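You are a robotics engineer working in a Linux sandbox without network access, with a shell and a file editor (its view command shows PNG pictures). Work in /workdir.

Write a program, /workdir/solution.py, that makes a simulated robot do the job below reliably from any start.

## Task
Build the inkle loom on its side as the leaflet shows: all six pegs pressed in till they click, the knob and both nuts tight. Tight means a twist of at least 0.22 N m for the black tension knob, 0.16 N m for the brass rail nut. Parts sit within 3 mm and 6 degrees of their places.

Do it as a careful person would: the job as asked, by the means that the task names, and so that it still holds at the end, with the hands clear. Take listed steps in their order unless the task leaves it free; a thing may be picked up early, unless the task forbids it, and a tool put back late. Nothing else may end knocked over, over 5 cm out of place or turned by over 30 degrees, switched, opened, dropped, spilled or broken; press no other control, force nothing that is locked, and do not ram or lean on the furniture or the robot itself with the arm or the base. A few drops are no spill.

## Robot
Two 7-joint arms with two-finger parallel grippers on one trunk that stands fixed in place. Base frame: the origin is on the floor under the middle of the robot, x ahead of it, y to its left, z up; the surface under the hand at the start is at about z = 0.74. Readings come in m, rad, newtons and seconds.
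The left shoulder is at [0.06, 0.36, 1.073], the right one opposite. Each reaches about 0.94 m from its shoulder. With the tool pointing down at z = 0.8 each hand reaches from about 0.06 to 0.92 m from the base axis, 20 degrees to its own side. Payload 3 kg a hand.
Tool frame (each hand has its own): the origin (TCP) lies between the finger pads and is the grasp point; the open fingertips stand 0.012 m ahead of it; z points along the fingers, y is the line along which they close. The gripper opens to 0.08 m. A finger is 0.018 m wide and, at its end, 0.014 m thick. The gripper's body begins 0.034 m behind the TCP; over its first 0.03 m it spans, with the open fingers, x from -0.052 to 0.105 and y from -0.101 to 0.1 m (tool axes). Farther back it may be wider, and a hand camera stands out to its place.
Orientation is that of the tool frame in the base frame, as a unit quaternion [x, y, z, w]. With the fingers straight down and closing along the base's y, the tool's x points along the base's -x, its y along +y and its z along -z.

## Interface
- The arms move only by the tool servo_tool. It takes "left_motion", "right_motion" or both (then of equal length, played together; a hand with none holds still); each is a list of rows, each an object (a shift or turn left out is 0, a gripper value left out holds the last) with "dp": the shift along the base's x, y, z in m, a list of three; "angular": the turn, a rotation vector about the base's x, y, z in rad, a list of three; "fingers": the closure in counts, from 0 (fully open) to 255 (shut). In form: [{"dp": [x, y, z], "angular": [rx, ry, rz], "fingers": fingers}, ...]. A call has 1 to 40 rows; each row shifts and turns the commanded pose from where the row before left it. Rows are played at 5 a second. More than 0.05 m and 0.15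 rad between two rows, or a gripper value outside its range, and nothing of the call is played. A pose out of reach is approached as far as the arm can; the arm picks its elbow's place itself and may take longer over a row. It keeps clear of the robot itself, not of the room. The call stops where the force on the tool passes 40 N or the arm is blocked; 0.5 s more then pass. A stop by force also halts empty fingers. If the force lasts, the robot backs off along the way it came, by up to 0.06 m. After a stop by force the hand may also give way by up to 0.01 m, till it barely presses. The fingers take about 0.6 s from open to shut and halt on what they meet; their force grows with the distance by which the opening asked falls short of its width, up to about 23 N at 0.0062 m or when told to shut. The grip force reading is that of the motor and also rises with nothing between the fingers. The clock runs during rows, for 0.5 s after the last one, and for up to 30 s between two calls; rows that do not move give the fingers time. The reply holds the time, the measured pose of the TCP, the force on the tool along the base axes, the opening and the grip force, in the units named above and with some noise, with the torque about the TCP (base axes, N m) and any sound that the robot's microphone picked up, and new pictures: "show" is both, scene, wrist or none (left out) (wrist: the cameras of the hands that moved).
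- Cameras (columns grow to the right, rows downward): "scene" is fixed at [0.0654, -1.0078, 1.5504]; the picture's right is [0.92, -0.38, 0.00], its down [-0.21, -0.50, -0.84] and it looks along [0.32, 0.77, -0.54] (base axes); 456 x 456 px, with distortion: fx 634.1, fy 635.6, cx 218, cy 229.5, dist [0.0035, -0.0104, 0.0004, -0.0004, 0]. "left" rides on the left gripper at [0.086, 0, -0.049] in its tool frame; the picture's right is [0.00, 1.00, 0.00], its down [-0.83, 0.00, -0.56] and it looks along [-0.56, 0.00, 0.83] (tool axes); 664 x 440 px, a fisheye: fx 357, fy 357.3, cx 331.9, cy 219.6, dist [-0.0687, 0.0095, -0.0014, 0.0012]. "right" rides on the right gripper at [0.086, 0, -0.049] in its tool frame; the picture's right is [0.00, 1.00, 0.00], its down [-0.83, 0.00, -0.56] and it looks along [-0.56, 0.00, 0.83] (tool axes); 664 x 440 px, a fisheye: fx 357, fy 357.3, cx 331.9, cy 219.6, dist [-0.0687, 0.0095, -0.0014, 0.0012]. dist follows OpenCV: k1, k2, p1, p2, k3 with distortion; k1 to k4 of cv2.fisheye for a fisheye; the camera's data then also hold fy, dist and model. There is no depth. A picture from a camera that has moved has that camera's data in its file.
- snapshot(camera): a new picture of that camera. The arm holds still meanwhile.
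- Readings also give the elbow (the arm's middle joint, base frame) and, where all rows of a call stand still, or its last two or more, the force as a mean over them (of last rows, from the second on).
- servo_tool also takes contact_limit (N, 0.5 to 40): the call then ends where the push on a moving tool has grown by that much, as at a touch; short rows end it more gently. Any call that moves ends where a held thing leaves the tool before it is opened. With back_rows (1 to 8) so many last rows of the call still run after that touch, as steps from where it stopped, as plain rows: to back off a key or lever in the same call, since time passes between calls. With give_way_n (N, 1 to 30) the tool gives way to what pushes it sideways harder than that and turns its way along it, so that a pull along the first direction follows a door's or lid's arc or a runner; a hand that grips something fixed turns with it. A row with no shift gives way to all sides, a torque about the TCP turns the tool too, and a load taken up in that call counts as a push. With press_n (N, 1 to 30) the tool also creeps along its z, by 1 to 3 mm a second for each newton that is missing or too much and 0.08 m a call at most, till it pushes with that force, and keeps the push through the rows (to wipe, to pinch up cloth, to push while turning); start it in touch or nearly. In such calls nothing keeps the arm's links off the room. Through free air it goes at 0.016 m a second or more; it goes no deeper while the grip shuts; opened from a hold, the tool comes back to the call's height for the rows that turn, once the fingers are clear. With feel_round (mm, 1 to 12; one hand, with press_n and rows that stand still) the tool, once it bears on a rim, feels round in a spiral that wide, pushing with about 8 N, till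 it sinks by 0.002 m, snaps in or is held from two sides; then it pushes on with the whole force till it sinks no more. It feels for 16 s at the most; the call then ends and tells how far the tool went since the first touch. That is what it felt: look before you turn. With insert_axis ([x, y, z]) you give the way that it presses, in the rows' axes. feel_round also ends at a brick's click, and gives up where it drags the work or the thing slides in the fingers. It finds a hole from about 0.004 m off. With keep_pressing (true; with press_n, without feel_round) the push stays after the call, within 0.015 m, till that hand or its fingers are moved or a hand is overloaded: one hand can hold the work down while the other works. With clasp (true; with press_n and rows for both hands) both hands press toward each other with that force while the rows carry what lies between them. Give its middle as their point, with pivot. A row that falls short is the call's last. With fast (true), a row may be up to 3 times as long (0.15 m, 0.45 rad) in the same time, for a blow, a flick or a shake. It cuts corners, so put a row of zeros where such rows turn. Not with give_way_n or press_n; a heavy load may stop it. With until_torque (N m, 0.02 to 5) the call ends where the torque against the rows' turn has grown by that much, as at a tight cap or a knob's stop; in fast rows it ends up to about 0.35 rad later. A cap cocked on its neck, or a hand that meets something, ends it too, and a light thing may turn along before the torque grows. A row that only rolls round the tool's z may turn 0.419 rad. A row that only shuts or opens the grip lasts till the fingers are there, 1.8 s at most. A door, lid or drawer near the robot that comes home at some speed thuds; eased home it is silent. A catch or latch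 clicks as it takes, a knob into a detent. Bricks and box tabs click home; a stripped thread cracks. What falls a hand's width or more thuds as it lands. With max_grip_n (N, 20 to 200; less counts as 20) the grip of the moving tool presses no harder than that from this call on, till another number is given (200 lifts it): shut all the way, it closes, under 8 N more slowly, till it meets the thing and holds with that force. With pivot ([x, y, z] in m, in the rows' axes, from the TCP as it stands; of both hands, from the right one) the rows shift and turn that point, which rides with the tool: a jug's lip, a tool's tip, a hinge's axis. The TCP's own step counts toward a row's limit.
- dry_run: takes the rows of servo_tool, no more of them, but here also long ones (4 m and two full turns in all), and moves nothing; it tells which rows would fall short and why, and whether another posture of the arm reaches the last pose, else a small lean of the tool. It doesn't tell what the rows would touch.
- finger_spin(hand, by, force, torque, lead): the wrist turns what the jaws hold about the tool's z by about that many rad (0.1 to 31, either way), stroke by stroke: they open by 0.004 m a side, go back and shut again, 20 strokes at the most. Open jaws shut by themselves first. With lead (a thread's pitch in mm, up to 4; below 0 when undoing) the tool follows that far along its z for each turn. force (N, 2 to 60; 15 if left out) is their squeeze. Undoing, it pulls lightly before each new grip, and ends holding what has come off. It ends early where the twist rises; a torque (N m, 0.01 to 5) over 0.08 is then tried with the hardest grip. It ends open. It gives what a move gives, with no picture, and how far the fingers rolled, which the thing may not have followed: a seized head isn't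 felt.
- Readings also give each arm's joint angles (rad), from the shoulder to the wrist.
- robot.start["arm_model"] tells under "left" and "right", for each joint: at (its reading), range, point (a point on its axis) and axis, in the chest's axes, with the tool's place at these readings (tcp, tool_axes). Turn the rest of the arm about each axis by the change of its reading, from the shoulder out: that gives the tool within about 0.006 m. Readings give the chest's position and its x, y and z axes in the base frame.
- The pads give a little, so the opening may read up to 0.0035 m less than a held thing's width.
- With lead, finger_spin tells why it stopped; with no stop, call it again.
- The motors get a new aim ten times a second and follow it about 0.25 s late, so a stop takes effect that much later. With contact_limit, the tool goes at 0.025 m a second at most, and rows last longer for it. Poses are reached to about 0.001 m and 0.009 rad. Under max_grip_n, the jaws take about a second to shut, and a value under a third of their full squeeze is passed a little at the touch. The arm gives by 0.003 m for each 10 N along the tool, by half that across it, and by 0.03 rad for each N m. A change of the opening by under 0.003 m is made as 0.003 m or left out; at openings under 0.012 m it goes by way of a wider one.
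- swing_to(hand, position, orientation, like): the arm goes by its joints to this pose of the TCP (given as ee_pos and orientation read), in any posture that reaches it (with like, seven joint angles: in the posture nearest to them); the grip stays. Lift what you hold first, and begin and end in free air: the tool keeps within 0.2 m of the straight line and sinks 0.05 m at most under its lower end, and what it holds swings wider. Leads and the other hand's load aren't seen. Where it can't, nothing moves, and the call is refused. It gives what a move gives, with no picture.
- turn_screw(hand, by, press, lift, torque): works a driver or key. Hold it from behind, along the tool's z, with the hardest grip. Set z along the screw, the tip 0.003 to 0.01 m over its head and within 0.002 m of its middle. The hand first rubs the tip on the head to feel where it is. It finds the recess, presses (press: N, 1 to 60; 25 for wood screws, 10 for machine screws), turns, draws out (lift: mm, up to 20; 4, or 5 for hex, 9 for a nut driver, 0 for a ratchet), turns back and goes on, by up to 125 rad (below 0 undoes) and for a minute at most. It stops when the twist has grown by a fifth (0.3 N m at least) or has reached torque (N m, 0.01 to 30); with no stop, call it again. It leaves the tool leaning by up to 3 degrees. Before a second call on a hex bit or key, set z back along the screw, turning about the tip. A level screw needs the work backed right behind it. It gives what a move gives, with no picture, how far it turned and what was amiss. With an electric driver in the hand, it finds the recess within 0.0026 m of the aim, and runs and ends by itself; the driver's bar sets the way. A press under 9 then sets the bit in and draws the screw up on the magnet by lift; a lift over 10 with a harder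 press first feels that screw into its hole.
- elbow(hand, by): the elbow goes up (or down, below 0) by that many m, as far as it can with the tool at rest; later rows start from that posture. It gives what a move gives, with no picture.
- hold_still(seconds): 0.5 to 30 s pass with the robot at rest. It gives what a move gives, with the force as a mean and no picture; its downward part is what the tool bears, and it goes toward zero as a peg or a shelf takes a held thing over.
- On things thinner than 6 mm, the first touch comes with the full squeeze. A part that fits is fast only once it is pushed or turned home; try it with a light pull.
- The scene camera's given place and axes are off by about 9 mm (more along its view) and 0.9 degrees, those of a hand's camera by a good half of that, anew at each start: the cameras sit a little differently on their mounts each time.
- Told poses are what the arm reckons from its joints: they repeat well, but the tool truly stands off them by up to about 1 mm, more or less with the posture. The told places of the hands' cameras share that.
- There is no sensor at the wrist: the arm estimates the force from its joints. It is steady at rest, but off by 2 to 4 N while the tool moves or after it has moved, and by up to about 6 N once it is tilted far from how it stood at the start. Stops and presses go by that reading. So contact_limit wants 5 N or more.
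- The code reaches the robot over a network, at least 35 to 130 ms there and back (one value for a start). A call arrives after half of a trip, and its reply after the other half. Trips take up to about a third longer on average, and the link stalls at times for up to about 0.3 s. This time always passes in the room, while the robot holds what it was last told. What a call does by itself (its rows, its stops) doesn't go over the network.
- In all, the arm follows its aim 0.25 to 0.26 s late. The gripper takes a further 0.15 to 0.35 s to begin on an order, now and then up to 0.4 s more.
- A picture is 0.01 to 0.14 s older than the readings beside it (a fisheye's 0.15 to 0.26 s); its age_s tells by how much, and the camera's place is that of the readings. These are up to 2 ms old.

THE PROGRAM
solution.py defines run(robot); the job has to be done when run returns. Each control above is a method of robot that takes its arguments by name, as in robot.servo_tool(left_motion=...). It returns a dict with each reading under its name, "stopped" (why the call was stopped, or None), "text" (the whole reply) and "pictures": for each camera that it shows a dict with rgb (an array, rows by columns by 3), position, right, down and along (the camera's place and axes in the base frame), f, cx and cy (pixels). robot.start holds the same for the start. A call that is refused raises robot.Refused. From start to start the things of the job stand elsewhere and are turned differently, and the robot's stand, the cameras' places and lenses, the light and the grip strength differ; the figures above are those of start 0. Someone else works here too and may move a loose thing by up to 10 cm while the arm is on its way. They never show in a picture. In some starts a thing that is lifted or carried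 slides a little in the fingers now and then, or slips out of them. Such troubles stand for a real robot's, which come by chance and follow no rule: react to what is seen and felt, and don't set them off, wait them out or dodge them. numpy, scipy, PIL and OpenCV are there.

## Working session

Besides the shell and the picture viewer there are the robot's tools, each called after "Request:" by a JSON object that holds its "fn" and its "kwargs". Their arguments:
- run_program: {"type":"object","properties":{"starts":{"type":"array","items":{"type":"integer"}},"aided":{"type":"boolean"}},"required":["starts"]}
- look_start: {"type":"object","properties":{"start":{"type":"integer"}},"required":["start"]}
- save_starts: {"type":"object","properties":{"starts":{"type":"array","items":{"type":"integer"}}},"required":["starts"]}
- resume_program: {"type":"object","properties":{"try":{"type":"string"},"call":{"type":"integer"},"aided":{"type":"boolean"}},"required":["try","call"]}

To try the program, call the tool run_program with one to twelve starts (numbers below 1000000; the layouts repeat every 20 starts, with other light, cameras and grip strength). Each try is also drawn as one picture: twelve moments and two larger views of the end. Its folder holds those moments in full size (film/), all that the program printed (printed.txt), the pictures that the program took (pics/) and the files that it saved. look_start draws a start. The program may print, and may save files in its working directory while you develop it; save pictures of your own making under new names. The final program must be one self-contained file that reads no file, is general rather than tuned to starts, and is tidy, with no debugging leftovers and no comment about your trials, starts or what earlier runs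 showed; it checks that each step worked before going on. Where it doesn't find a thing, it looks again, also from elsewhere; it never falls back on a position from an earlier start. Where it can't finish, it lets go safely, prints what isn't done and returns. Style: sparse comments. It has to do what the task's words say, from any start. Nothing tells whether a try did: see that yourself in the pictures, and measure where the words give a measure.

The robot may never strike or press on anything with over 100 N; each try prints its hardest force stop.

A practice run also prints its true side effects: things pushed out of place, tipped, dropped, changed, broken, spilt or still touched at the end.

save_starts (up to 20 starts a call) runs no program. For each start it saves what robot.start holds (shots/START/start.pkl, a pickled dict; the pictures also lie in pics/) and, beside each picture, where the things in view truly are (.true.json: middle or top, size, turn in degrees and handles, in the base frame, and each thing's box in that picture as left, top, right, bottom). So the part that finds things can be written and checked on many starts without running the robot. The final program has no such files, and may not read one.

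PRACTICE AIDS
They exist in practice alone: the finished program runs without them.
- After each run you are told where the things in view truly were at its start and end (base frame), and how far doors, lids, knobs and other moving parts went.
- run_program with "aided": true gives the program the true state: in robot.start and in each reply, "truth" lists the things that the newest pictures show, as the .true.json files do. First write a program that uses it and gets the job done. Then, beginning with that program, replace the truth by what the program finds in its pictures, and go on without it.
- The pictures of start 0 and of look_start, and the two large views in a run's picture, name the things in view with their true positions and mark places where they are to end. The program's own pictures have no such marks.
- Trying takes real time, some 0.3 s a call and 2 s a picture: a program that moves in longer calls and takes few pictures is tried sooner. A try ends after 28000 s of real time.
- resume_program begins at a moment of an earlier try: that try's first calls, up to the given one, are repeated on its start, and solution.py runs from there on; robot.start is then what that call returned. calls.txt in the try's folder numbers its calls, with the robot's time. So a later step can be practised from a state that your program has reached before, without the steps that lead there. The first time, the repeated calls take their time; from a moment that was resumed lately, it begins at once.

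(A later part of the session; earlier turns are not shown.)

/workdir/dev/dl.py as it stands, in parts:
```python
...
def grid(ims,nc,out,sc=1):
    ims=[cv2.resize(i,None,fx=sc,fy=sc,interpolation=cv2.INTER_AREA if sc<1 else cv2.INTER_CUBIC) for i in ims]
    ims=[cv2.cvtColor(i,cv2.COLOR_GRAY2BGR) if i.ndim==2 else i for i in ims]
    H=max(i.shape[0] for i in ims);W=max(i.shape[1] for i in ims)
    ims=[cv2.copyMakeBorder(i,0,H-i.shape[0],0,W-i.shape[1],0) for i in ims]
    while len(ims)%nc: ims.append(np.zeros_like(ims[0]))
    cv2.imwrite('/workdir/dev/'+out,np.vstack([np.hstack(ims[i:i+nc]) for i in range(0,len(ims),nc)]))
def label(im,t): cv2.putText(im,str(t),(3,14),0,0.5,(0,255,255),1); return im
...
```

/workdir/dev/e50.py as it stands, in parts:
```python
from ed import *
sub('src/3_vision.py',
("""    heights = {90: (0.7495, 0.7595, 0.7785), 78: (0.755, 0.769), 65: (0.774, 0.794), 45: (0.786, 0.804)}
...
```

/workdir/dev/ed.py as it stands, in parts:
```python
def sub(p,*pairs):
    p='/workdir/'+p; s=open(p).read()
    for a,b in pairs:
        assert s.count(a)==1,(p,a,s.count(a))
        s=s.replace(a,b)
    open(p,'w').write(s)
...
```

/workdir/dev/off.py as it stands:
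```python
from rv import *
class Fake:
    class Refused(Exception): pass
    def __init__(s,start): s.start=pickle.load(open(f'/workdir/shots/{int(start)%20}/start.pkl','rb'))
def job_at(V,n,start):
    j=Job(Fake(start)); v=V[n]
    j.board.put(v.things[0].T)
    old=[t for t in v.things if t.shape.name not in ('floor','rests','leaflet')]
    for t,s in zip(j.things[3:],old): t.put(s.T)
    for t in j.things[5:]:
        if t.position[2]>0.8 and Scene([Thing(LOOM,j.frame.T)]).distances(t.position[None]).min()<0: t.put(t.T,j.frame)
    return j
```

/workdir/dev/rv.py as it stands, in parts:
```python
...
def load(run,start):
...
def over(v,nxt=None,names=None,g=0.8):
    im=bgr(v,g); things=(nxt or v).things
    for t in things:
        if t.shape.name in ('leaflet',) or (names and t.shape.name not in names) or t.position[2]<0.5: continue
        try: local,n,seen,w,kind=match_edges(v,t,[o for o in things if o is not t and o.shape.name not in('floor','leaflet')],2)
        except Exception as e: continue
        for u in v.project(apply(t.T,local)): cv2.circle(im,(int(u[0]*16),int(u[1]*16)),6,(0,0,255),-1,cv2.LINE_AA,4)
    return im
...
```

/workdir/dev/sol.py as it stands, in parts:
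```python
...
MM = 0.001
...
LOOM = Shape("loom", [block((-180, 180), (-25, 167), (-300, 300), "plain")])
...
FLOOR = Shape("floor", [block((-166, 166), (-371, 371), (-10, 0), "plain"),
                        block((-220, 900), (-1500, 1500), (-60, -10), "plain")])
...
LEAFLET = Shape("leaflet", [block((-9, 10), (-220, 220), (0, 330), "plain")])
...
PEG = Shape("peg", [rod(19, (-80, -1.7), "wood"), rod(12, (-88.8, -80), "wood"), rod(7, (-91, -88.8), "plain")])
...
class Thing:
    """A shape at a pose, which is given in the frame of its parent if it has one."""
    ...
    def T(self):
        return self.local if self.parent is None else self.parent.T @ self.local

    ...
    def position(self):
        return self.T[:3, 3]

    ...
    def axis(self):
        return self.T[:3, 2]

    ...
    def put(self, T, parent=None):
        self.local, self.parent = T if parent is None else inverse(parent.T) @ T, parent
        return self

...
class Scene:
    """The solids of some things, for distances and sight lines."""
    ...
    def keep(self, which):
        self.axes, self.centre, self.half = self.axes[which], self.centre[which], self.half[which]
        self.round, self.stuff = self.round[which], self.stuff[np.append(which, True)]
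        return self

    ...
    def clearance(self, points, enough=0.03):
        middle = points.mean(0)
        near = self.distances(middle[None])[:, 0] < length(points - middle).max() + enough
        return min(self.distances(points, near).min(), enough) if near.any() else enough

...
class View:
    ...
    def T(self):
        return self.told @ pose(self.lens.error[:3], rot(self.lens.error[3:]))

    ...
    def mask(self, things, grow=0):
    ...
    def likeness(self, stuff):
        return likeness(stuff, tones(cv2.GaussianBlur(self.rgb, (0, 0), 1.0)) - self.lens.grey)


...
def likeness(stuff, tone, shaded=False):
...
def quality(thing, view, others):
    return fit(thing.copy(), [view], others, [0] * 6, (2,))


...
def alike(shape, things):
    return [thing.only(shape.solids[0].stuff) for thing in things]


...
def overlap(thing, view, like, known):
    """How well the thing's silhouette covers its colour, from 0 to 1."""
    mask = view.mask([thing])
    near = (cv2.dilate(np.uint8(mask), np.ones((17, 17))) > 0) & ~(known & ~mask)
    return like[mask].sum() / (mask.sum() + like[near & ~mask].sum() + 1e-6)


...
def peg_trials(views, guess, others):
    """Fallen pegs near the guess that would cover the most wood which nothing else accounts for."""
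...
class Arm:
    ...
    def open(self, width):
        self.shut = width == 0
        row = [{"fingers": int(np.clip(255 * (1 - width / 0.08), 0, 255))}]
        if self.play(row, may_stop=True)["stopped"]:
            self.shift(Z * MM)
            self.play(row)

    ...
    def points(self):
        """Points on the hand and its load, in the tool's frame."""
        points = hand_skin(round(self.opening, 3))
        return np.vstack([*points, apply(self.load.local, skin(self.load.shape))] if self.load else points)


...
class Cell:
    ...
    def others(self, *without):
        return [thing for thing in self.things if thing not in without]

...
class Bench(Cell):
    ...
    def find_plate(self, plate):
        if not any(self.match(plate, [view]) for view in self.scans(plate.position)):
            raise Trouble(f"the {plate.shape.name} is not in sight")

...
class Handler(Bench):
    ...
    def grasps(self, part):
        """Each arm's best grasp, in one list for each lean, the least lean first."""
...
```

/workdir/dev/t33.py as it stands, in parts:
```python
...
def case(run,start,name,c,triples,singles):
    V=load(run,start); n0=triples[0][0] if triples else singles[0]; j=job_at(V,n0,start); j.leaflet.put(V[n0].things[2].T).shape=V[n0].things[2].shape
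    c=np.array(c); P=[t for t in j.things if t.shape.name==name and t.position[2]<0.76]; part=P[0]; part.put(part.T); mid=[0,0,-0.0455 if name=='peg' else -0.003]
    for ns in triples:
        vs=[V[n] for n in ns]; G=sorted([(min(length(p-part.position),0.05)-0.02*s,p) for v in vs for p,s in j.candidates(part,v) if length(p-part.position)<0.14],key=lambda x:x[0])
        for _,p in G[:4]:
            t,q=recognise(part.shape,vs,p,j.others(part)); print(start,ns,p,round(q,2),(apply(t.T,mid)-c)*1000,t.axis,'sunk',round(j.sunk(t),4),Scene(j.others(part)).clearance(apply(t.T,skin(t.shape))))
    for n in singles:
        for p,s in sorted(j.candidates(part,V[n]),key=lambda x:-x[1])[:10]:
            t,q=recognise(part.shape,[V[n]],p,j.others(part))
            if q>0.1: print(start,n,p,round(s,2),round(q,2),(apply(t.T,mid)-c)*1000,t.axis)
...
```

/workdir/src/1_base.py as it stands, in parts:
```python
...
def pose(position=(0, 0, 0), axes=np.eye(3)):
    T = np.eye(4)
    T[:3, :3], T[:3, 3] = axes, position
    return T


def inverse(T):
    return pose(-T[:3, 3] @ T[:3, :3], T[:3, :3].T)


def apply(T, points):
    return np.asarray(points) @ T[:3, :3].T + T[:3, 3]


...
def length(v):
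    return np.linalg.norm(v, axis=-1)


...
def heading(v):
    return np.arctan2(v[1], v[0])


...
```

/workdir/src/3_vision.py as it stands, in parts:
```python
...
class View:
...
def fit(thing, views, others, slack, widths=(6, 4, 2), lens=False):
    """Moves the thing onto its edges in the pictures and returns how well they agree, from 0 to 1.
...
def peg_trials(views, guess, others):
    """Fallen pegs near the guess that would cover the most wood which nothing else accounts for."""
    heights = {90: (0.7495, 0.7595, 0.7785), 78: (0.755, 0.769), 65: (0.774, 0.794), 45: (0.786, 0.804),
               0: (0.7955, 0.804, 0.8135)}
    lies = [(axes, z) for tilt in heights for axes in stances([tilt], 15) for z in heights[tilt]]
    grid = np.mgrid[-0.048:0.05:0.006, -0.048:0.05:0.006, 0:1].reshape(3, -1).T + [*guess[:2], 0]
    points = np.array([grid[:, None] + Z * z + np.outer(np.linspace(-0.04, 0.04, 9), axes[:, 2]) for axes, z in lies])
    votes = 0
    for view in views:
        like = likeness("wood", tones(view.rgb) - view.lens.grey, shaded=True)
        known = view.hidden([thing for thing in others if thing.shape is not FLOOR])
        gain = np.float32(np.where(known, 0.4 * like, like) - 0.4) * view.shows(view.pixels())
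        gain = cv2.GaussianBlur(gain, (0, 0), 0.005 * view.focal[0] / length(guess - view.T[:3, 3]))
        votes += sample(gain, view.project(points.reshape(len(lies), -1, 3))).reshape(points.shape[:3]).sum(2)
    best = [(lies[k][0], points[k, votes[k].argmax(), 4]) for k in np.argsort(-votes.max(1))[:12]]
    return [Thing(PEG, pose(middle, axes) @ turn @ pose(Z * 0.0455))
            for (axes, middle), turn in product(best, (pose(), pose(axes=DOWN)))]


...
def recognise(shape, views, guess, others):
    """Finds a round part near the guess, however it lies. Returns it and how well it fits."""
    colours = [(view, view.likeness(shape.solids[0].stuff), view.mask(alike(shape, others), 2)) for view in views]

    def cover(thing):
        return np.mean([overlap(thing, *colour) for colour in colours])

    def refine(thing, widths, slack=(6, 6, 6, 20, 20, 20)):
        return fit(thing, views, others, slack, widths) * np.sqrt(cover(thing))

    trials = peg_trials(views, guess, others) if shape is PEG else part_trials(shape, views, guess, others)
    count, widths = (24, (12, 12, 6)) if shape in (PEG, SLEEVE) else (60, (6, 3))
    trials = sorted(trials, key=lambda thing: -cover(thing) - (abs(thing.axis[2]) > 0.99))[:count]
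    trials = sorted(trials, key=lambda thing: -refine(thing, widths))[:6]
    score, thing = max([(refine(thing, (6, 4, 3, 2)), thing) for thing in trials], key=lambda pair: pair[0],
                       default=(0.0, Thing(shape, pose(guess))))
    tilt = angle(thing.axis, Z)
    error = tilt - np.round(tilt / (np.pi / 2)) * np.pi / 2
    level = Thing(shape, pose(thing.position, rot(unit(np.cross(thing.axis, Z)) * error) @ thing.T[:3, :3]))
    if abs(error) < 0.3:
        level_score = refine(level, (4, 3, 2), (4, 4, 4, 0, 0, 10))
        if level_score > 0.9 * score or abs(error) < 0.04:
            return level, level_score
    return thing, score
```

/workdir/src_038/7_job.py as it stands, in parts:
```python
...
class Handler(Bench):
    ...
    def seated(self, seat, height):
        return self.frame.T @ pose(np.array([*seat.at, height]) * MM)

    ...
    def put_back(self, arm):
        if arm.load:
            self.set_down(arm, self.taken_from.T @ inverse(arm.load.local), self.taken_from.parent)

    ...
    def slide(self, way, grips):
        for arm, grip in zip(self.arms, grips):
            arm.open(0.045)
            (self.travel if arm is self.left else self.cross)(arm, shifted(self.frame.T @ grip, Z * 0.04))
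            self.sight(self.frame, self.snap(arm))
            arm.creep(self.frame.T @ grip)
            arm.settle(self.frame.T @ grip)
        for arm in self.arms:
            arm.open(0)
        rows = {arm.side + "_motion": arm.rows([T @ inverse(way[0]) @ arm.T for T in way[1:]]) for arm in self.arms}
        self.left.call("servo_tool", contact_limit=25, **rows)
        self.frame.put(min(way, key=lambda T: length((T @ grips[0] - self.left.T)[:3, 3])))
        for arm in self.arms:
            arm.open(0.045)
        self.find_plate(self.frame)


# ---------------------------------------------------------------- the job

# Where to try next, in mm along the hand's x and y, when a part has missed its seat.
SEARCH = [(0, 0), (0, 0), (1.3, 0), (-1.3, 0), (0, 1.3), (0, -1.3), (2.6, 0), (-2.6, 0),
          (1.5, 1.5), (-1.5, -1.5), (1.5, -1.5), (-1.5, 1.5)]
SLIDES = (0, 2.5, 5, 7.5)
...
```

```bash
cd /workdir/dev; cat > t34.py <<'EOF'
from t33 import *
case(38,144,'peg',[0.565,0.381,0.813],[(45,46,47),(49,50,51)],[48,52])
case(38,152,'peg',[0.596,0.157,0.814],[(67,68,69),(71,72,73)],[70,74])
case(38,157,'peg',[0.521,0.251,0.813],[(45,46,47)],[48,49,50])
case(38,141,'nut',[0.548,0.205,0.873],[],[141,145,149])
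EOF
time python t34.py
```

```text
144 (45, 46, 47) [0.576 0.384 0.777] 0.09 [  3.527  -6.784 -27.739] [-0.327  0.386  0.863] sunk 0.0232 -0.004778183109181765
144 (45, 46, 47) [0.604 0.336 0.758] 0.09 [  5.139  -8.849 -27.18 ] [-0.331  0.4    0.855] sunk 0.0223 -0.003897780019353405
144 (45, 46, 47) [0.588 0.415 0.777] 0.09 [  3.589  -6.853 -27.988] [-0.324  0.385  0.864] sunk 0.0235 -0.004992985340242467
144 (45, 46, 47) [0.546 0.322 0.758] 0.49 [-67.172 -94.402  -8.969] [ 0. -0.  1.] sunk 0.0103 -0.008690682693005672
144 (49, 50, 51) [0.563 0.4   0.777] 0.08 [23.496 -3.116 -5.167] [ 0.624 -0.07  -0.778] sunk -0.0004 0.00039483088105922437
144 (49, 50, 51) [0.568 0.415 0.777] 0.12 [12.747 -1.926 -9.109] [ 0.064 -0.008 -0.998] sunk 0.0079 -0.007798410893243138
144 (49, 50, 51) [0.614 0.378 0.777] 0.06 [ 25.635  -3.437 -10.919] [-0.681  0.077  0.728] sunk 0.001 -0.0008037726588638727
144 48 [0.574 0.369 0.758] 0.46 0.63 [-1.384  1.845 -4.649] [-0. -0.  1.]
144 52 [0.599 0.369 0.758] 0.56 0.5 [ 4.494  0.466 -4.152] [ 0.  0. -1.]
152 (67, 68, 69) [0.613 0.142 0.758] 0.21 [ 36.031 -11.62  -31.608] [-0.698  0.152  0.7  ] sunk 0.0213 -0.009458281781413362
152 74 [ 0.784 -0.604  0.758] 0.82 0.39 [ 218.998 -706.717  -12.174] [-0.844  0.449  0.293]
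152 74 [0.632 0.217 0.758] 0.35 0.64 [ 17.5    27.252 -10.622] [-0.393 -0.64   0.66 ]
152 74 [0.289 0.411 0.758] 0.35 0.25 [-294.289  256.284  -36.817] [ 0.405 -0.264  0.876]
152 74 [ 0.641 -0.602  0.758] 0.23 0.32 [  59.201 -747.853  -40.112] [-0.668  0.615  0.419]
152 74 [0.299 0.093 0.777] 0.2 0.25 [-282.097  -68.251    3.521] [ 0.251 -0.823  0.509]
152 74 [ 0.686 -0.602  0.758] 0.04 0.3 [  50.009 -718.431  -20.191] [-0.645  0.633  0.429]
152 74 [ 0.696 -0.603  0.758] 0.04 0.34 [  53.977 -754.929  -44.912] [-0.855  0.426  0.296]
157 (45, 46, 47) [0.533 0.251 0.777] 0.19 [  9.331 -20.668 -31.258] [-0.219  0.52   0.826] sunk 0.026 -0.008951354250533713
157 (45, 46, 47) [0.53  0.262 0.777] 0.19 [  9.328 -20.696 -32.116] [-0.218  0.518  0.827] sunk 0.027 -0.00887622206483018
157 (45, 46, 47) [0.533 0.228 0.777] 0.18 [ 10.111 -22.394 -33.096] [-0.239  0.562  0.792] sunk 0.0265 -0.008966047901946675
157 (45, 46, 47) [0.524 0.332 0.758] 0.05 [ 16.371  33.149 -53.875] [-0.914 -0.273 -0.301] sunk 0.0314 -0.008965388834564153
157 50 [0.53  0.301 0.777] 0.45 0.51 [ 10.016  55.221 -18.794] [-0.141 -0.838  0.527]
157 50 [ 0.353 -0.603  0.758] 0.06 0.29 [-220.475 -805.285  -36.483] [0.159 0.92  0.358]
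157 50 [ 0.339 -0.603  0.758] 0.05 0.27 [-228.367 -803.364  -54.187] [-0.026  0.998 -0.048]
157 50 [ 0.765 -0.609  0.758] 0.05 0.18 [ 202.372 -844.355  -38.698] [0.62  0.635 0.461]
157 50 [ 0.371 -0.603  0.758] 0.05 0.47 [-166.797 -802.446  -10.123] [0.868 0.408 0.284]
157 50 [ 0.602 -0.606  0.758] 0.04 0.22 [ 116.903 -852.127  -44.079] [-0.906  0.349  0.24 ]
157 50 [ 0.613 -0.605  0.758] 0.04 0.22 [ 116.725 -851.78   -43.842] [-0.907  0.346  0.238]
157 50 [ 0.586 -0.605  0.758] 0.04 0.22 [ 114.378 -852.287  -44.307] [-0.898  0.361  0.252]
141 141 [0.547 0.262 0.758] 0.89 0.48 [   4.57    55.816 -113.01 ] [-0.66  -0.476  0.581]
141 141 [0.548 0.207 0.869] 0.44 0.49 [-1.996  2.872 -8.253] [0.463 0.469 0.752]
141 145 [0.592 0.266 0.758] 0.92 0.49 [  45.33    63.233 -111.533] [-0.776 -0.57   0.271]
141 149 [0.549 0.204 0.869] 0.43 0.64 [-1.554 -1.287 -3.391] [ 0.648 -0.457  0.61 ]
real	0m24.360s
user	0m23.729s
sys	0m0.904s
```

```bash
cd /workdir/dev; cat > t35.py <<'EOF'
from t33 import *
ims=[]
for start,c,ns in ((144,[0.565,0.381,0.813],(45,46,47)),(152,[0.596,0.157,0.814],(67,68,69)),(157,[0.521,0.251,0.813],(45,46,47))):
    V=load(38,start); j=job_at(V,ns[0],start); c=np.array(c); part=[t for t in j.things if t.shape.name=='peg' and t.position[2]<0.76][0]
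    vs=[V[n] for n in ns]; t=Thing(PEG,pose(c+0.0455*Z)); others=j.others(part)
    q=fit(t,vs,others,(6,6,6,20,20,20),(12,12,6,4,3,2)); 
    cov=[overlap(t,v,v.likeness('wood'),v.mask(alike(PEG,others),2)) for v in vs]
    print(start,q,cov,t.position,t.axis,[quality(t,v,others) for v in vs])
    for tr in peg_trials(vs,c*[1,1,0]+0.777*Z,others)[::2]: print('  ',apply(tr.T,[0,0,-0.0455])-c,tr.axis)
    for v in vs:
        v.things=j.others(part)+[t]; ims.append(label(over(v,names=('peg',)),f'{start}'))
grid(ims,3,'a.png',0.75)
EOF
python t35.py
```

```text
144 0.46796673179357834 [np.float64(0.29355918579410256), np.float64(0.7943098887919674), np.float64(0.28977500580444987)] [0.563 0.382 0.858] [-0.007  0.014  1.   ] [0.43901310823208295, 0.6223719758025619, 0.3159770859433825]
   [ 0.     0.    -0.019] [-0.641  0.641  0.423]
   [ 0.006 -0.006 -0.027] [-0.5    0.5    0.707]
   [-0.012  0.012 -0.009] [-0.5    0.5    0.707]
   [ 0.006 -0.006 -0.027] [-0.612  0.354  0.707]
   [ 0.006 -0.006 -0.027] [-0.354  0.612  0.707]
   [ 0.     0.    -0.019] [-0.785  0.453  0.423]
   [-0.018  0.018 -0.019] [ 0.641 -0.641  0.423]
   [ 0.     0.    -0.019] [-0.453  0.785  0.423]
   [-0.024  0.018 -0.019] [ 0.785 -0.453  0.423]
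   [-0.012  0.012 -0.009] [-0.354  0.612  0.707]
   [ 0.048  0.042 -0.053] [0. 1. 0.]
   [ 0.048  0.042 -0.053] [-0. -1.  0.]
152 0.3424377148441794 [np.float64(0.08958954160107829), np.float64(0.8771302137526751), np.float64(0.263030600908612)] [0.597 0.157 0.86 ] [0.001 0.    1.   ] [0.10909979506268846, 0.5145958980808122, 0.27435306673676435]
   [ 0.006  0.    -0.028] [-0.354  0.612  0.707]
   [ 0.006  0.    -0.028] [-0.5    0.5    0.707]
   [ 0.024 -0.012 -0.028] [-0.683  0.183  0.707]
   [ 0.006 -0.006 -0.028] [-0.612  0.354  0.707]
   [ 0.006 -0.006 -0.018] [0. 0. 1.]
   [-0.012  0.006 -0.04 ] [ 0.785 -0.453  0.423]
   [-0.018  0.006 -0.045] [ 0.847 -0.489  0.208]
   [-0.012  0.012 -0.04 ] [ 0.641 -0.641  0.423]
   [ 0.018 -0.012 -0.04 ] [-0.785  0.453  0.423]
   [-0.012  0.012 -0.045] [ 0.692 -0.692  0.208]
   [ 0.024 -0.012 -0.04 ] [-0.875  0.235  0.423]
   [ 0.03  -0.012 -0.028] [-0.707  0.     0.707]
157 0.6699478978543945 [np.float64(0.48884218361301157), np.float64(0.9314389985037901), np.float64(0.4376205618937574)] [0.521 0.251 0.86 ] [-0.003  0.002  1.   ] [0.6039028967785606, 0.7692737144339845, 0.6553882641802884]
   [ 0.012 -0.024 -0.019] [-0.453  0.785  0.423]
   [ 0.012 -0.024 -0.027] [-0.354  0.612  0.707]
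   [ 0.018 -0.024 -0.027] [-0.5    0.5    0.707]
   [ 0.012 -0.018 -0.019] [-0.235  0.875  0.423]
   [ 0.018 -0.024 -0.027] [-0.612  0.354  0.707]
   [ 0.006 -0.012 -0.009] [-0.354  0.612  0.707]
   [ 0.012 -0.024 -0.027] [-0.183  0.683  0.707]
   [ 0.012 -0.018 -0.019] [-0.641  0.641  0.423]
   [ 0.006 -0.012 -0.009] [-0.183  0.683  0.707]
   [ 0.024 -0.012 -0.027] [-0.683  0.183  0.707]
   [-0.012 -0.012 -0.039] [ 0.785 -0.453  0.423]
   [-0.006 -0.012 -0.039] [ 0.641 -0.641  0.423]
```

View /workdir/dev/a.png

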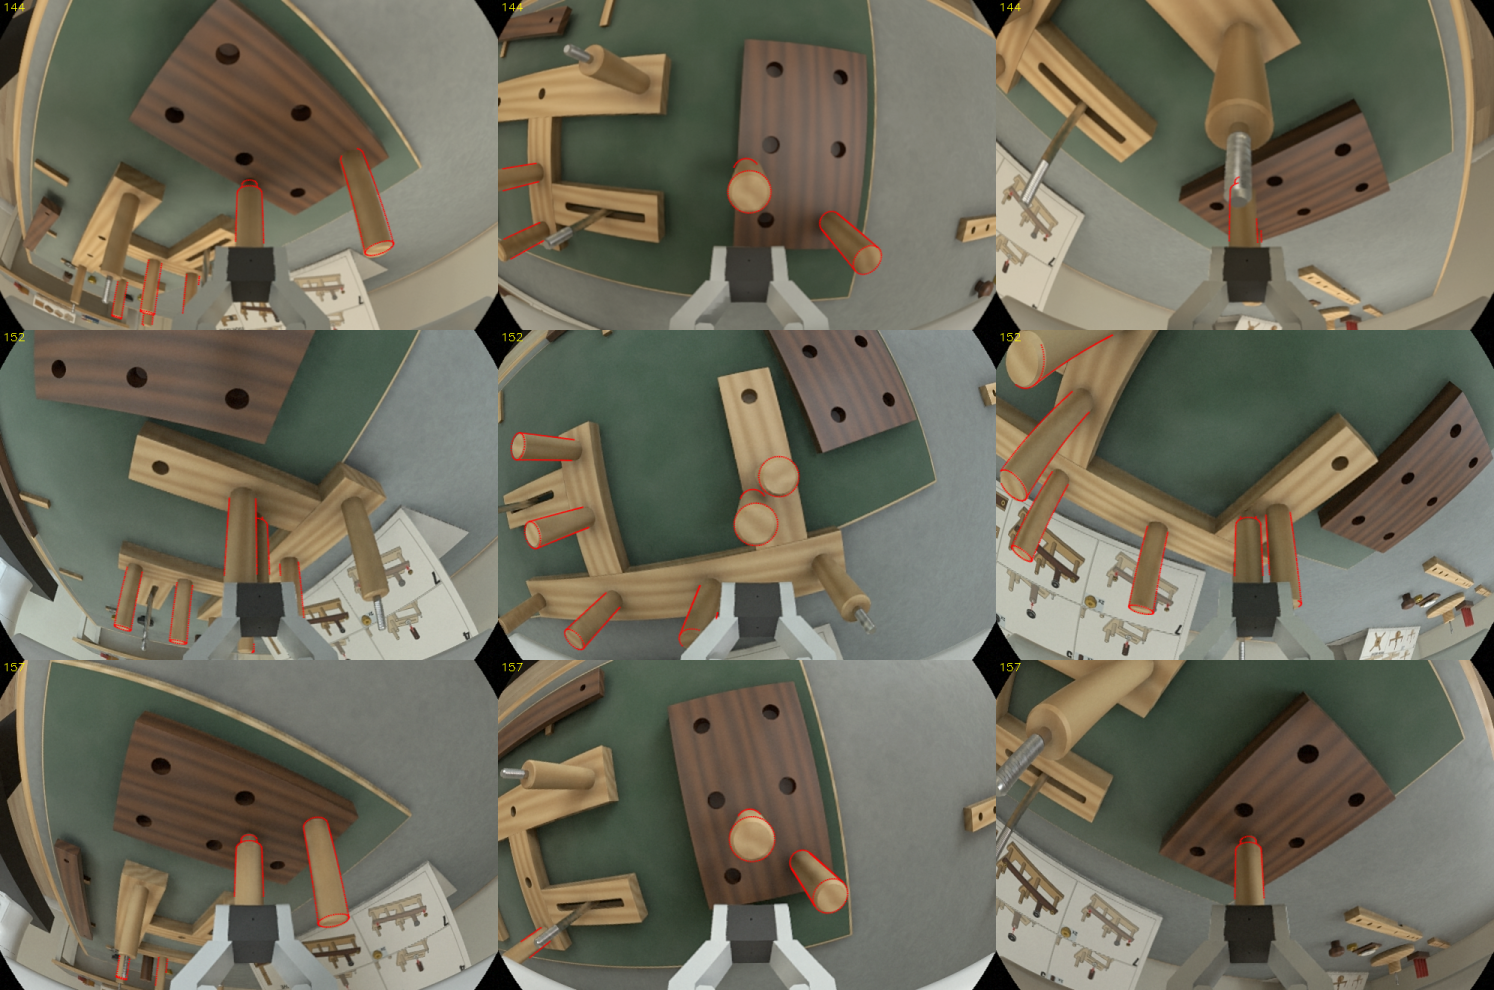

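```bash
cd /workdir/dev; cat > e51.py <<'EOF'
from ed import *
sub('src/3_vision.py',
("""    best = [(lies[k][0], points[k, votes[k].argmax(), 4]) for k in np.argsort(-votes.max(1))[:12]]
""","""    chosen = [*np.argsort(-votes.max(1))[:12], *[k for k, (axes, _) in enumerate(lies) if axes[2, 2] > 0.99]]
    best = [(lies[k][0], points[k, votes[k].argmax(), 4]) for k in chosen]
"""),
("count, widths = (24, (12, 12, 6))","count, widths = (30, (12, 12, 6))"))
sub('src/7_job.py',
("""        self.find_plate(self.frame)
        if part.shape is not PEG and length((self.seated(seat, 0) - before)[:3, 3]) < 0.005:
            for arm in self.arms:
                self.put_back(arm)
""","""        self.find_plate(self.frame)
        for arm in self.arms:
            if not arm.load:
                arm.open(0.06)
        if part.shape is not PEG and length((self.seated(seat, 0) - before)[:3, 3]) < 0.005:
            for arm in self.arms:
                self.put_back(arm)
"""))
EOF
python e51.py; ../build.sh; python t34.py | grep -v " -0.60"; time python t24.py peg sleeve
```

```text
144 (45, 46, 47) [0.576 0.384 0.777] 0.12 [-5.035  3.187  0.885] [-0.096  0.088  0.992] sunk -0.0009 0.0008921099608841989
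144 (45, 46, 47) [0.604 0.336 0.758] 0.3 [-2.073  0.437  0.244] [-0.  0.  1.] sunk -0.0003 0.00032085593487017443
144 (45, 46, 47) [0.588 0.415 0.777] 0.3 [-2.074  0.437  0.248] [-0.  0.  1.] sunk -0.0003 0.00032412509569410865
144 (45, 46, 47) [0.546 0.322 0.758] 0.49 [-67.172 -94.402  -8.969] [ 0. -0.  1.] sunk 0.0103 -0.008690682693005672
144 (49, 50, 51) [0.563 0.4   0.777] 0.44 [-1.75  -0.306  0.673] [-0.  0.  1.] sunk -0.0007 0.0007496894603466978
144 (49, 50, 51) [0.568 0.415 0.777] 0.44 [-1.75  -0.306  0.672] [-0.  0.  1.] sunk -0.0007 0.0007479760237886161
144 (49, 50, 51) [0.614 0.378 0.777] 0.44 [-1.75  -0.306  0.672] [-0.  0.  1.] sunk -0.0007 0.0007479661695982635
144 48 [0.574 0.369 0.758] 0.46 0.63 [-1.384  1.845 -4.649] [-0. -0.  1.]
144 52 [0.599 0.369 0.758] 0.56 0.5 [ 4.494  0.466 -4.152] [ 0.  0. -1.]
152 (67, 68, 69) [0.613 0.142 0.758] 0.21 [ 36.031 -11.62  -31.608] [-0.698  0.152  0.7  ] sunk 0.0213 -0.009458281781413362
152 74 [0.632 0.217 0.758] 0.35 0.72 [  9.192  13.863 -21.298] [-0.  0.  1.]
152 74 [0.289 0.411 0.758] 0.35 0.25 [-294.289  256.284  -36.817] [ 0.405 -0.264  0.876]
152 74 [0.299 0.093 0.777] 0.2 0.25 [-282.097  -68.251    3.521] [ 0.251 -0.823  0.509]
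157 (45, 46, 47) [0.533 0.251 0.777] 0.52 [0.648 0.173 0.981] [-0.  0.  1.] sunk -0.0002 0.00023816100638214543
157 (45, 46, 47) [0.53  0.262 0.777] 0.53 [0.648 0.173 0.982] [-0.  0.  1.] sunk -0.0002 0.00023878896810898553
157 (45, 46, 47) [0.533 0.228 0.777] 0.53 [0.648 0.173 0.982] [-0.  0.  1.] sunk -0.0002 0.00023886787731648707
157 (45, 46, 47) [0.524 0.332 0.758] 0.57 [ 41.207  32.141 -10.956] [-0.  0.  1.] sunk 0.0117 -0.008501422166864777
157 50 [0.53  0.301 0.777] 0.45 0.68 [  4.232  21.51  -18.783] [0. 0. 1.]
141 141 [0.547 0.262 0.758] 0.89 0.48 [   4.57    55.816 -113.01 ] [-0.66  -0.476  0.581]
141 141 [0.548 0.207 0.869] 0.44 0.49 [-1.996  2.872 -8.253] [0.463 0.469 0.752]
141 145 [0.592 0.266 0.758] 0.92 0.49 [  45.33    63.233 -111.533] [-0.776 -0.57   0.271]
141 149 [0.549 0.204 0.869] 0.43 0.64 [-1.554 -1.287 -3.391] [ 0.648 -0.457  0.61 ]
54 25:31:45,46 peg q0.32 [-45.8 -11.1  64.2] tilt 175/90
56 25:9:72,73 peg q0.29 [ 7.4 41.7 28.2] tilt 59/113
166 29:1014:44,45 peg q0.19 [ 26.9  20.3 -11.3] tilt 36/43
('peg', 90) 11 min 0.48 mean 0.55
('sleeve', 0) 41 min 0.63 mean 0.70
('sleeve', 90) 2 min 0.52 mean 0.52
real	0m26.918s
user	0m47.519s
sys	0m0.850s
```

```bash
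cd /workdir/dev; cat > e52.py <<'EOF'
from ed import *
sub('src/3_vision.py',
("""    colours = [(view, view.likeness(shape.solids[0].stuff), view.mask(alike(shape, others), 2)) for view in views]
""","""    colours = [(view, view.likeness(shape.solids[0].stuff), view.mask(alike(shape, others), 2)) for view in views]
    rods = Scene(others)
    rods.keep(rods.round)
"""),
("""        return fit(thing, views, others, slack, widths) * np.sqrt(cover(thing))
""","""        score = fit(thing, views, others, slack, widths) * np.sqrt(cover(thing))
        return score if rods.clearance(apply(thing.T, [shape.solids[0].centre])) > 0 else 0.0
"""))
EOF
python e52.py; ../build.sh; sed -i 's/for _,p in G\[:4\]:/for _,p in G[:4]+[(0,part.position)]:/' t33.py; python t34.py | grep -v " -0.60"; time python t24.py
```

```text
144 (45, 46, 47) [0.576 0.384 0.777] 0.12 [-5.035  3.187  0.885] [-0.096  0.088  0.992] sunk -0.0009 0.0008921099608841989
144 (45, 46, 47) [0.604 0.336 0.758] 0.3 [-2.073  0.437  0.244] [-0.  0.  1.] sunk -0.0003 0.00032085593487017443
144 (45, 46, 47) [0.588 0.415 0.777] 0.3 [-2.074  0.437  0.248] [-0.  0.  1.] sunk -0.0003 0.00032412509569410865
144 (45, 46, 47) [0.546 0.322 0.758] 0.15 [ -65.41  -109.296  -31.366] [0.085 0.609 0.789] sunk 0.0252 -0.009406898050760785
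144 (45, 46, 47) [0.563 0.381 0.75 ] 0.13 [-4.619  2.842  0.721] [-0.085  0.082  0.993] sunk -0.0007 0.0007028270708984152
144 (49, 50, 51) [0.563 0.4   0.777] 0.44 [-1.75  -0.306  0.673] [-0.  0.  1.] sunk -0.0007 0.0007496894603466978
144 (49, 50, 51) [0.568 0.415 0.777] 0.44 [-1.75  -0.306  0.672] [-0.  0.  1.] sunk -0.0007 0.0007479760237886161
144 (49, 50, 51) [0.614 0.378 0.777] 0.44 [-1.75  -0.306  0.672] [-0.  0.  1.] sunk -0.0007 0.0007479661695982635
144 (49, 50, 51) [0.563 0.381 0.75 ] 0.44 [-1.75  -0.305  0.673] [-0.  0.  1.] sunk -0.0007 0.000749301528540575
144 48 [0.574 0.369 0.758] 0.46 0.63 [-1.384  1.845 -4.649] [-0. -0.  1.]
144 52 [0.599 0.369 0.758] 0.56 0.5 [ 4.494  0.466 -4.152] [ 0.  0. -1.]
152 (67, 68, 69) [0.613 0.142 0.758] 0.21 [ 36.031 -11.62  -31.608] [-0.698  0.152  0.7  ] sunk 0.0213 -0.009458281781413362
152 (67, 68, 69) [0.596 0.158 0.75 ] 0.21 [ 32.456  -6.242 -27.027] [ 0.714 -0.001 -0.7  ] sunk 0.0196 -0.009102589823306724
152 (71, 72, 73) [0.596 0.158 0.75 ] 0.4 [-52.381  45.755 -52.987] [-0.99  -0.144 -0.   ] sunk -0.0023 -0.009402649391430247
152 74 [0.632 0.217 0.758] 0.35 0.72 [  9.192  13.863 -21.298] [-0.  0.  1.]
152 74 [0.289 0.411 0.758] 0.35 0.25 [-294.289  256.284  -36.817] [ 0.405 -0.264  0.876]
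152 74 [0.299 0.093 0.777] 0.2 0.25 [-282.097  -68.251    3.521] [ 0.251 -0.823  0.509]
157 (45, 46, 47) [0.533 0.251 0.777] 0.52 [0.648 0.173 0.981] [-0.  0.  1.] sunk -0.0002 0.00023816100638214543
157 (45, 46, 47) [0.53  0.262 0.777] 0.53 [0.648 0.173 0.982] [-0.  0.  1.] sunk -0.0002 0.00023878896810898553
157 (45, 46, 47) [0.533 0.228 0.777] 0.53 [0.648 0.173 0.982] [-0.  0.  1.] sunk -0.0002 0.00023886787731648707
157 (45, 46, 47) [0.524 0.332 0.758] 0.05 [ 16.371  33.149 -53.875] [-0.914 -0.273 -0.301] sunk 0.0314 -0.008965388834564153
157 (45, 46, 47) [0.522 0.251 0.75 ] 0.53 [0.648 0.173 0.982] [-0.  0.  1.] sunk -0.0002 0.00023883181273161302
157 50 [0.53  0.301 0.777] 0.45 0.68 [  4.232  21.51  -18.783] [0. 0. 1.]
141 141 [0.547 0.262 0.758] 0.89 0.48 [   4.57    55.816 -113.01 ] [-0.66  -0.476  0.581]
141 141 [0.548 0.207 0.869] 0.44 0.49 [-1.996  2.872 -8.253] [0.463 0.469 0.752]
141 145 [0.592 0.266 0.758] 0.92 0.49 [  45.33    63.233 -111.533] [-0.776 -0.57   0.271]
141 149 [0.549 0.204 0.869] 0.43 0.64 [-1.554 -1.287 -3.391] [ 0.648 -0.457  0.61 ]
54 25:31:45,46 peg q0.32 [-45.8 -11.1  64.2] tilt 175/90
56 25:9:72,73 peg q0.29 [ 7.4 41.7 28.2] tilt 59/113
101 27:28:47,48 knob q0.30 [ 1.2 -0.2  0.6] tilt 0/0
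144 29:1008:64,65 knob q0.31 [-0.8  1.   0.5] tilt 0/0
166 29:1014:44,45 peg q0.19 [ 26.9  20.3 -11.3] tilt 36/43
212 32:113:53,54 knob q0.17 [ 4.6  2.7 -7.8] tilt 35/27
214 32:113:68,69 knob q0.21 [ 11.8  -2.4 -30.4] tilt 22/154
246 32:118:53,54 knob q0.24 [ 13.5  10.5 -15.2] tilt 25/29
('knob', 0) 55 min 0.41 mean 0.54
('knob', 45) 3 min 0.54 mean 0.56
('knob', 90) 1 min 0.37 mean 0.37
('knob', 180) 1 min 0.43 mean 0.43
('nut', 0) 91 min 0.57 mean 0.76
('nut', 45) 8 min 0.49 mean 0.69
('nut', 90) 7 min 0.53 mean 0.61
('nut', 180) 7 min 0.60 mean 0.68
('peg', 90) 11 min 0.48 mean 0.55
('sleeve', 0) 41 min 0.63 mean 0.70
('sleeve', 90) 2 min 0.52 mean 0.52
('washer', 0) 44 min 0.48 mean 0.56
('washer', 45) 1 min 0.54 mean 0.54
real	2m8.474s
user	4m3.625s
sys	0m2.140s
```

```bash
cd /workdir/dev; cat > e53.py <<'EOF'
from ed import *
sub('src/3_vision.py',
("""    rods = Scene(others)
    rods.keep(rods.round)
""","""    solid = Scene([thing for thing in others if thing.shape is not FLOOR])
    core = shape.solids[0].centre + np.outer([-0.7, 0, 0.7], Z * shape.solids[0].half)
"""),
("""        return score if rods.clearance(apply(thing.T, [shape.solids[0].centre])) > 0 else 0.0
""","""        return score if solid.clearance(apply(thing.T, core)) > -3 * MM else 0.0
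"""))
EOF
python e53.py; ../build.sh; python t34.py | grep -v " -0.60"; time python t24.py; python rv.py raw 38:152:71,72,73,74
```

```text
144 (45, 46, 47) [0.576 0.384 0.777] 0.12 [-5.035  3.187  0.885] [-0.096  0.088  0.992] sunk -0.0009 0.0008921099608841989
144 (45, 46, 47) [0.604 0.336 0.758] 0.3 [-2.073  0.437  0.244] [-0.  0.  1.] sunk -0.0003 0.00032085593487017443
144 (45, 46, 47) [0.588 0.415 0.777] 0.3 [-2.074  0.437  0.248] [-0.  0.  1.] sunk -0.0003 0.00032412509569410865
144 (45, 46, 47) [0.546 0.322 0.758] 0.14 [ -71.759 -105.832  -32.649] [0.333 0.885 0.325] sunk -0.0111 -0.00879654987815893
144 (45, 46, 47) [0.563 0.381 0.75 ] 0.13 [-4.619  2.842  0.721] [-0.085  0.082  0.993] sunk -0.0007 0.0007028270708984152
144 (49, 50, 51) [0.563 0.4   0.777] 0.44 [-1.75  -0.306  0.673] [-0.  0.  1.] sunk -0.0007 0.0007496894603466978
144 (49, 50, 51) [0.568 0.415 0.777] 0.44 [-1.75  -0.306  0.672] [-0.  0.  1.] sunk -0.0007 0.0007479760237886161
144 (49, 50, 51) [0.614 0.378 0.777] 0.44 [-1.75  -0.306  0.672] [-0.  0.  1.] sunk -0.0007 0.0007479661695982635
144 (49, 50, 51) [0.563 0.381 0.75 ] 0.44 [-1.75  -0.305  0.673] [-0.  0.  1.] sunk -0.0007 0.000749301528540575
144 48 [0.574 0.369 0.758] 0.46 0.63 [-1.384  1.845 -4.649] [-0. -0.  1.]
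144 52 [0.599 0.369 0.758] 0.56 0.5 [ 4.494  0.466 -4.152] [ 0.  0. -1.]
152 (67, 68, 69) [0.613 0.142 0.758] 0.21 [ 36.031 -11.62  -31.608] [-0.698  0.152  0.7  ] sunk 0.0213 -0.009458281781413362
152 (67, 68, 69) [0.596 0.158 0.75 ] 0.21 [ 35.921  -6.021 -30.662] [-0.727 -0.013  0.686] sunk -0.0 -0.009460629108410393
152 (71, 72, 73) [0.596 0.158 0.75 ] 0.0 [-48.195  48.65  -18.5  ] [ 0.  0. -1.] sunk -0.0024 -0.004356462365291965
152 74 [0.632 0.217 0.758] 0.35 0.72 [  9.192  13.863 -21.298] [-0.  0.  1.]
152 74 [0.289 0.411 0.758] 0.35 0.25 [-294.289  256.284  -36.817] [ 0.405 -0.264  0.876]
152 74 [0.299 0.093 0.777] 0.2 0.25 [-282.097  -68.251    3.521] [ 0.251 -0.823  0.509]
157 (45, 46, 47) [0.533 0.251 0.777] 0.52 [0.648 0.173 0.981] [-0.  0.  1.] sunk -0.0002 0.00023816100638214543
157 (45, 46, 47) [0.53  0.262 0.777] 0.53 [0.648 0.173 0.982] [-0.  0.  1.] sunk -0.0002 0.00023878896810898553
157 (45, 46, 47) [0.533 0.228 0.777] 0.53 [0.648 0.173 0.982] [-0.  0.  1.] sunk -0.0002 0.00023886787731648707
157 (45, 46, 47) [0.524 0.332 0.758] 0.01 [-41.068  32.27  -34.221] [ 0.804 -0.463  0.372] sunk 0.0111 -0.008957948299598782
157 (45, 46, 47) [0.522 0.251 0.75 ] 0.53 [0.648 0.173 0.982] [-0.  0.  1.] sunk -0.0002 0.00023883181273161302
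157 50 [0.53  0.301 0.777] 0.45 0.68 [  4.232  21.51  -18.783] [0. 0. 1.]
141 141 [0.547 0.262 0.758] 0.89 0.48 [   4.57    55.816 -113.01 ] [-0.66  -0.476  0.581]
141 141 [0.548 0.207 0.869] 0.44 0.49 [-1.996  2.872 -8.253] [0.463 0.469 0.752]
141 145 [0.592 0.266 0.758] 0.92 0.49 [  45.33    63.233 -111.533] [-0.776 -0.57   0.271]
141 149 [0.549 0.204 0.869] 0.43 0.64 [-1.554 -1.287 -3.391] [ 0.648 -0.457  0.61 ]
54 25:31:45,46 peg q0.32 [-45.8 -11.1  64.2] tilt 175/90
56 25:9:72,73 peg q0.29 [ 7.4 41.7 28.2] tilt 59/113
101 27:28:47,48 knob q0.30 [ 1.2 -0.2  0.6] tilt 0/0
144 29:1008:64,65 knob q0.31 [-0.8  1.   0.5] tilt 0/0
166 29:1014:44,45 peg q0.19 [ 26.9  20.3 -11.3] tilt 36/43
212 32:113:53,54 knob q0.17 [ 4.6  2.7 -7.8] tilt 35/27
214 32:113:68,69 knob q0.21 [ 11.8  -2.4 -30.4] tilt 22/154
246 32:118:53,54 knob q0.24 [ 13.5  10.5 -15.2] tilt 25/29
('knob', 0) 55 min 0.41 mean 0.54
('knob', 45) 3 min 0.54 mean 0.56
('knob', 90) 1 min 0.37 mean 0.37
('knob', 180) 1 min 0.43 mean 0.43
('nut', 0) 91 min 0.57 mean 0.76
('nut', 45) 8 min 0.49 mean 0.69
('nut', 90) 7 min 0.53 mean 0.61
('nut', 180) 7 min 0.60 mean 0.68
('peg', 90) 11 min 0.44 mean 0.54
('sleeve', 0) 41 min 0.63 mean 0.70
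('sleeve', 90) 2 min 0.52 mean 0.52
('washer', 0) 44 min 0.48 mean 0.56
('washer', 45) 1 min 0.54 mean 0.54
real	1m54.746s
user	3m40.110s
sys	0m2.078s
```

View /workdir/dev/a.png

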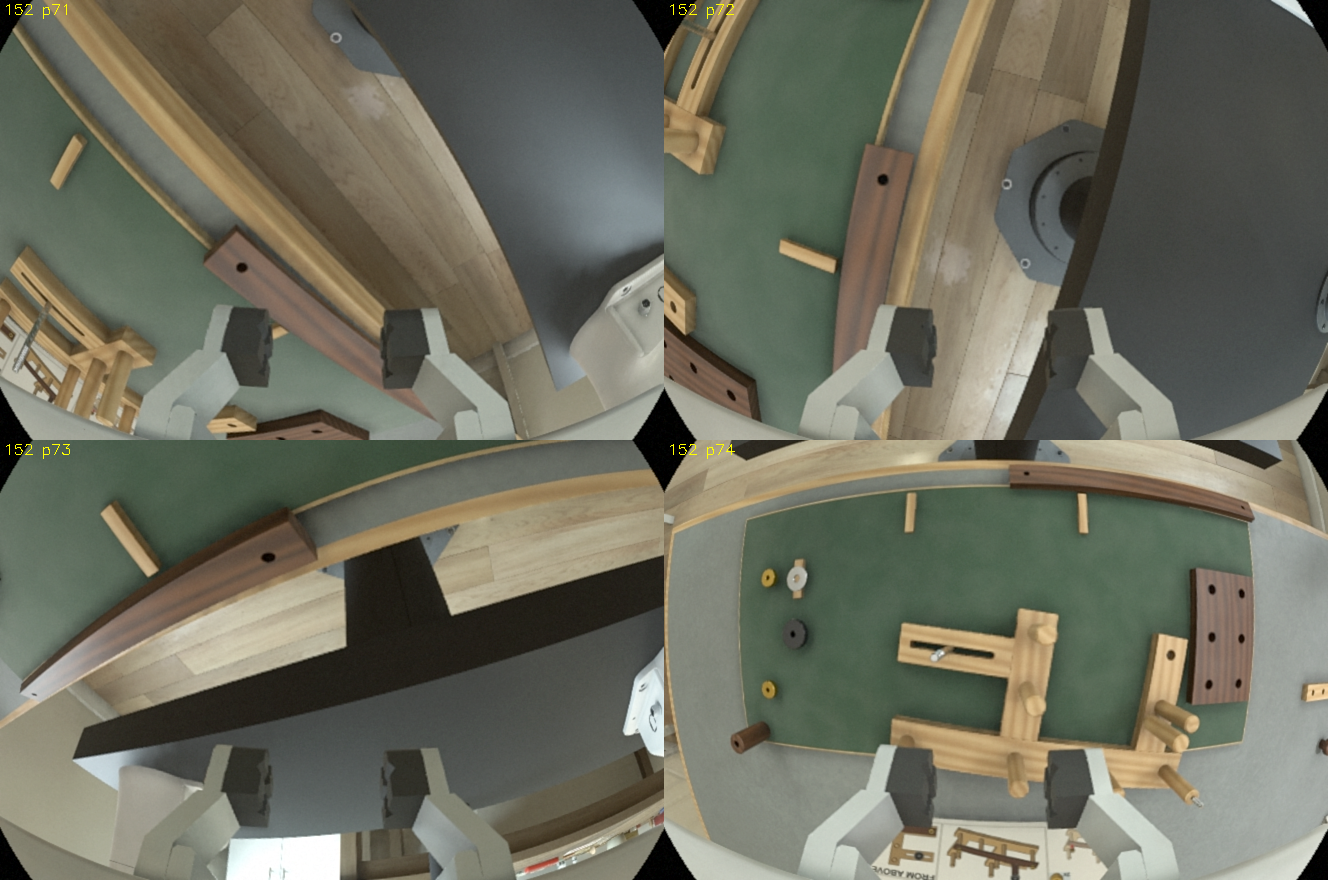

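```bash
cd /workdir/dev; grep -l resume *.py; cat > t36.py <<'EOF'
from off import *
np.set_printoptions(precision=3,suppress=True,linewidth=200)
V=load(38,149)
for n in (39,45):
    j=job_at(V,n,149); j.leaflet.put(V[n].things[2].T).shape=V[n].things[2].shape
    peg=[t for t in j.things if t.shape is PEG and abs(t.axis[2])<0.5][0]; peg.put(peg.T)
    F=inverse(j.frame.T)
    print('peg ends in frame',apply(F@peg.T,[[0,0,0],[0,0,-0.091]])*1000,'frame on board',apply(inverse(j.board.T)@j.frame.T,LOOM.solids[0].centre),np.degrees(heading(j.frame.T[:3,0])),j.leaflet.shape is LEAFLET,j.leaflet.position,j.board.position)
    print([ (t.shape.name,(apply(F,t.position)*1000).round()) for t in j.things[4:]])
    for m in (2,1,0.3):
        j.margin=m*MM; print(m,len([g for gs in j.grasps(peg) for g in gs]))
EOF
python t36.py; python rv.py raw 38:149:27,42,44,38
```

```text
peg ends in frame [[ 21.179  63.118 -10.119]
 [106.296  30.93  -10.119]] frame on board [ 0.05  -0.013  0.021] 80.8309248700105 True [ 0.744 -0.091  0.739] [ 0.492 -0.075  0.749]
[('holder', array([298., 164.,  -1.])), ('rail', array([250., 278.,  -5.])), ('washer', array([-251.,  137.,  -11.])), ('sleeve', array([-338.,  -25.,    6.])), ('knob', array([-380.,   76.,  -11.])), ('nut', array([-268.,   88.,  -11.])), ('nut', array([-274.,   19.,  -11.])), ('peg', array([-35.,  -0.,  80.])), ('peg', array([65., -0., 80.])), ('peg', array([ 21.,  63., -10.])), ('peg', array([282., 101.,  78.])), ('peg', array([325., 169.,  77.])), ('peg', array([336., 110.,  78.]))]
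2 0
1 3
0.3 3
peg ends in frame [[ 11.708  41.868  -9.757]
 [101.874  29.577  -9.757]] frame on board [0.03  0.007 0.02 ] 67.78346515552485 True [ 0.744 -0.091  0.739] [ 0.492 -0.075  0.749]
[('holder', array([259., 203.,  -1.])), ('rail', array([186., 303.,  -5.])), ('washer', array([-270.,   52.,  -11.])), ('sleeve', array([-318., -125.,    6.])), ('knob', array([-382.,  -36.,  -11.])), ('nut', array([-275.,    0.,  -11.])), ('nut', array([-266.,  -68.,  -11.])), ('peg', array([-35.,   0.,  80.])), ('peg', array([65.,  0., 80.])), ('peg', array([ 12.,  42., -10.])), ('peg', array([257., 137.,  78.])), ('peg', array([284., 214.,  78.])), ('peg', array([308., 159.,  78.]))]
2 0
1 0
0.3 0
```

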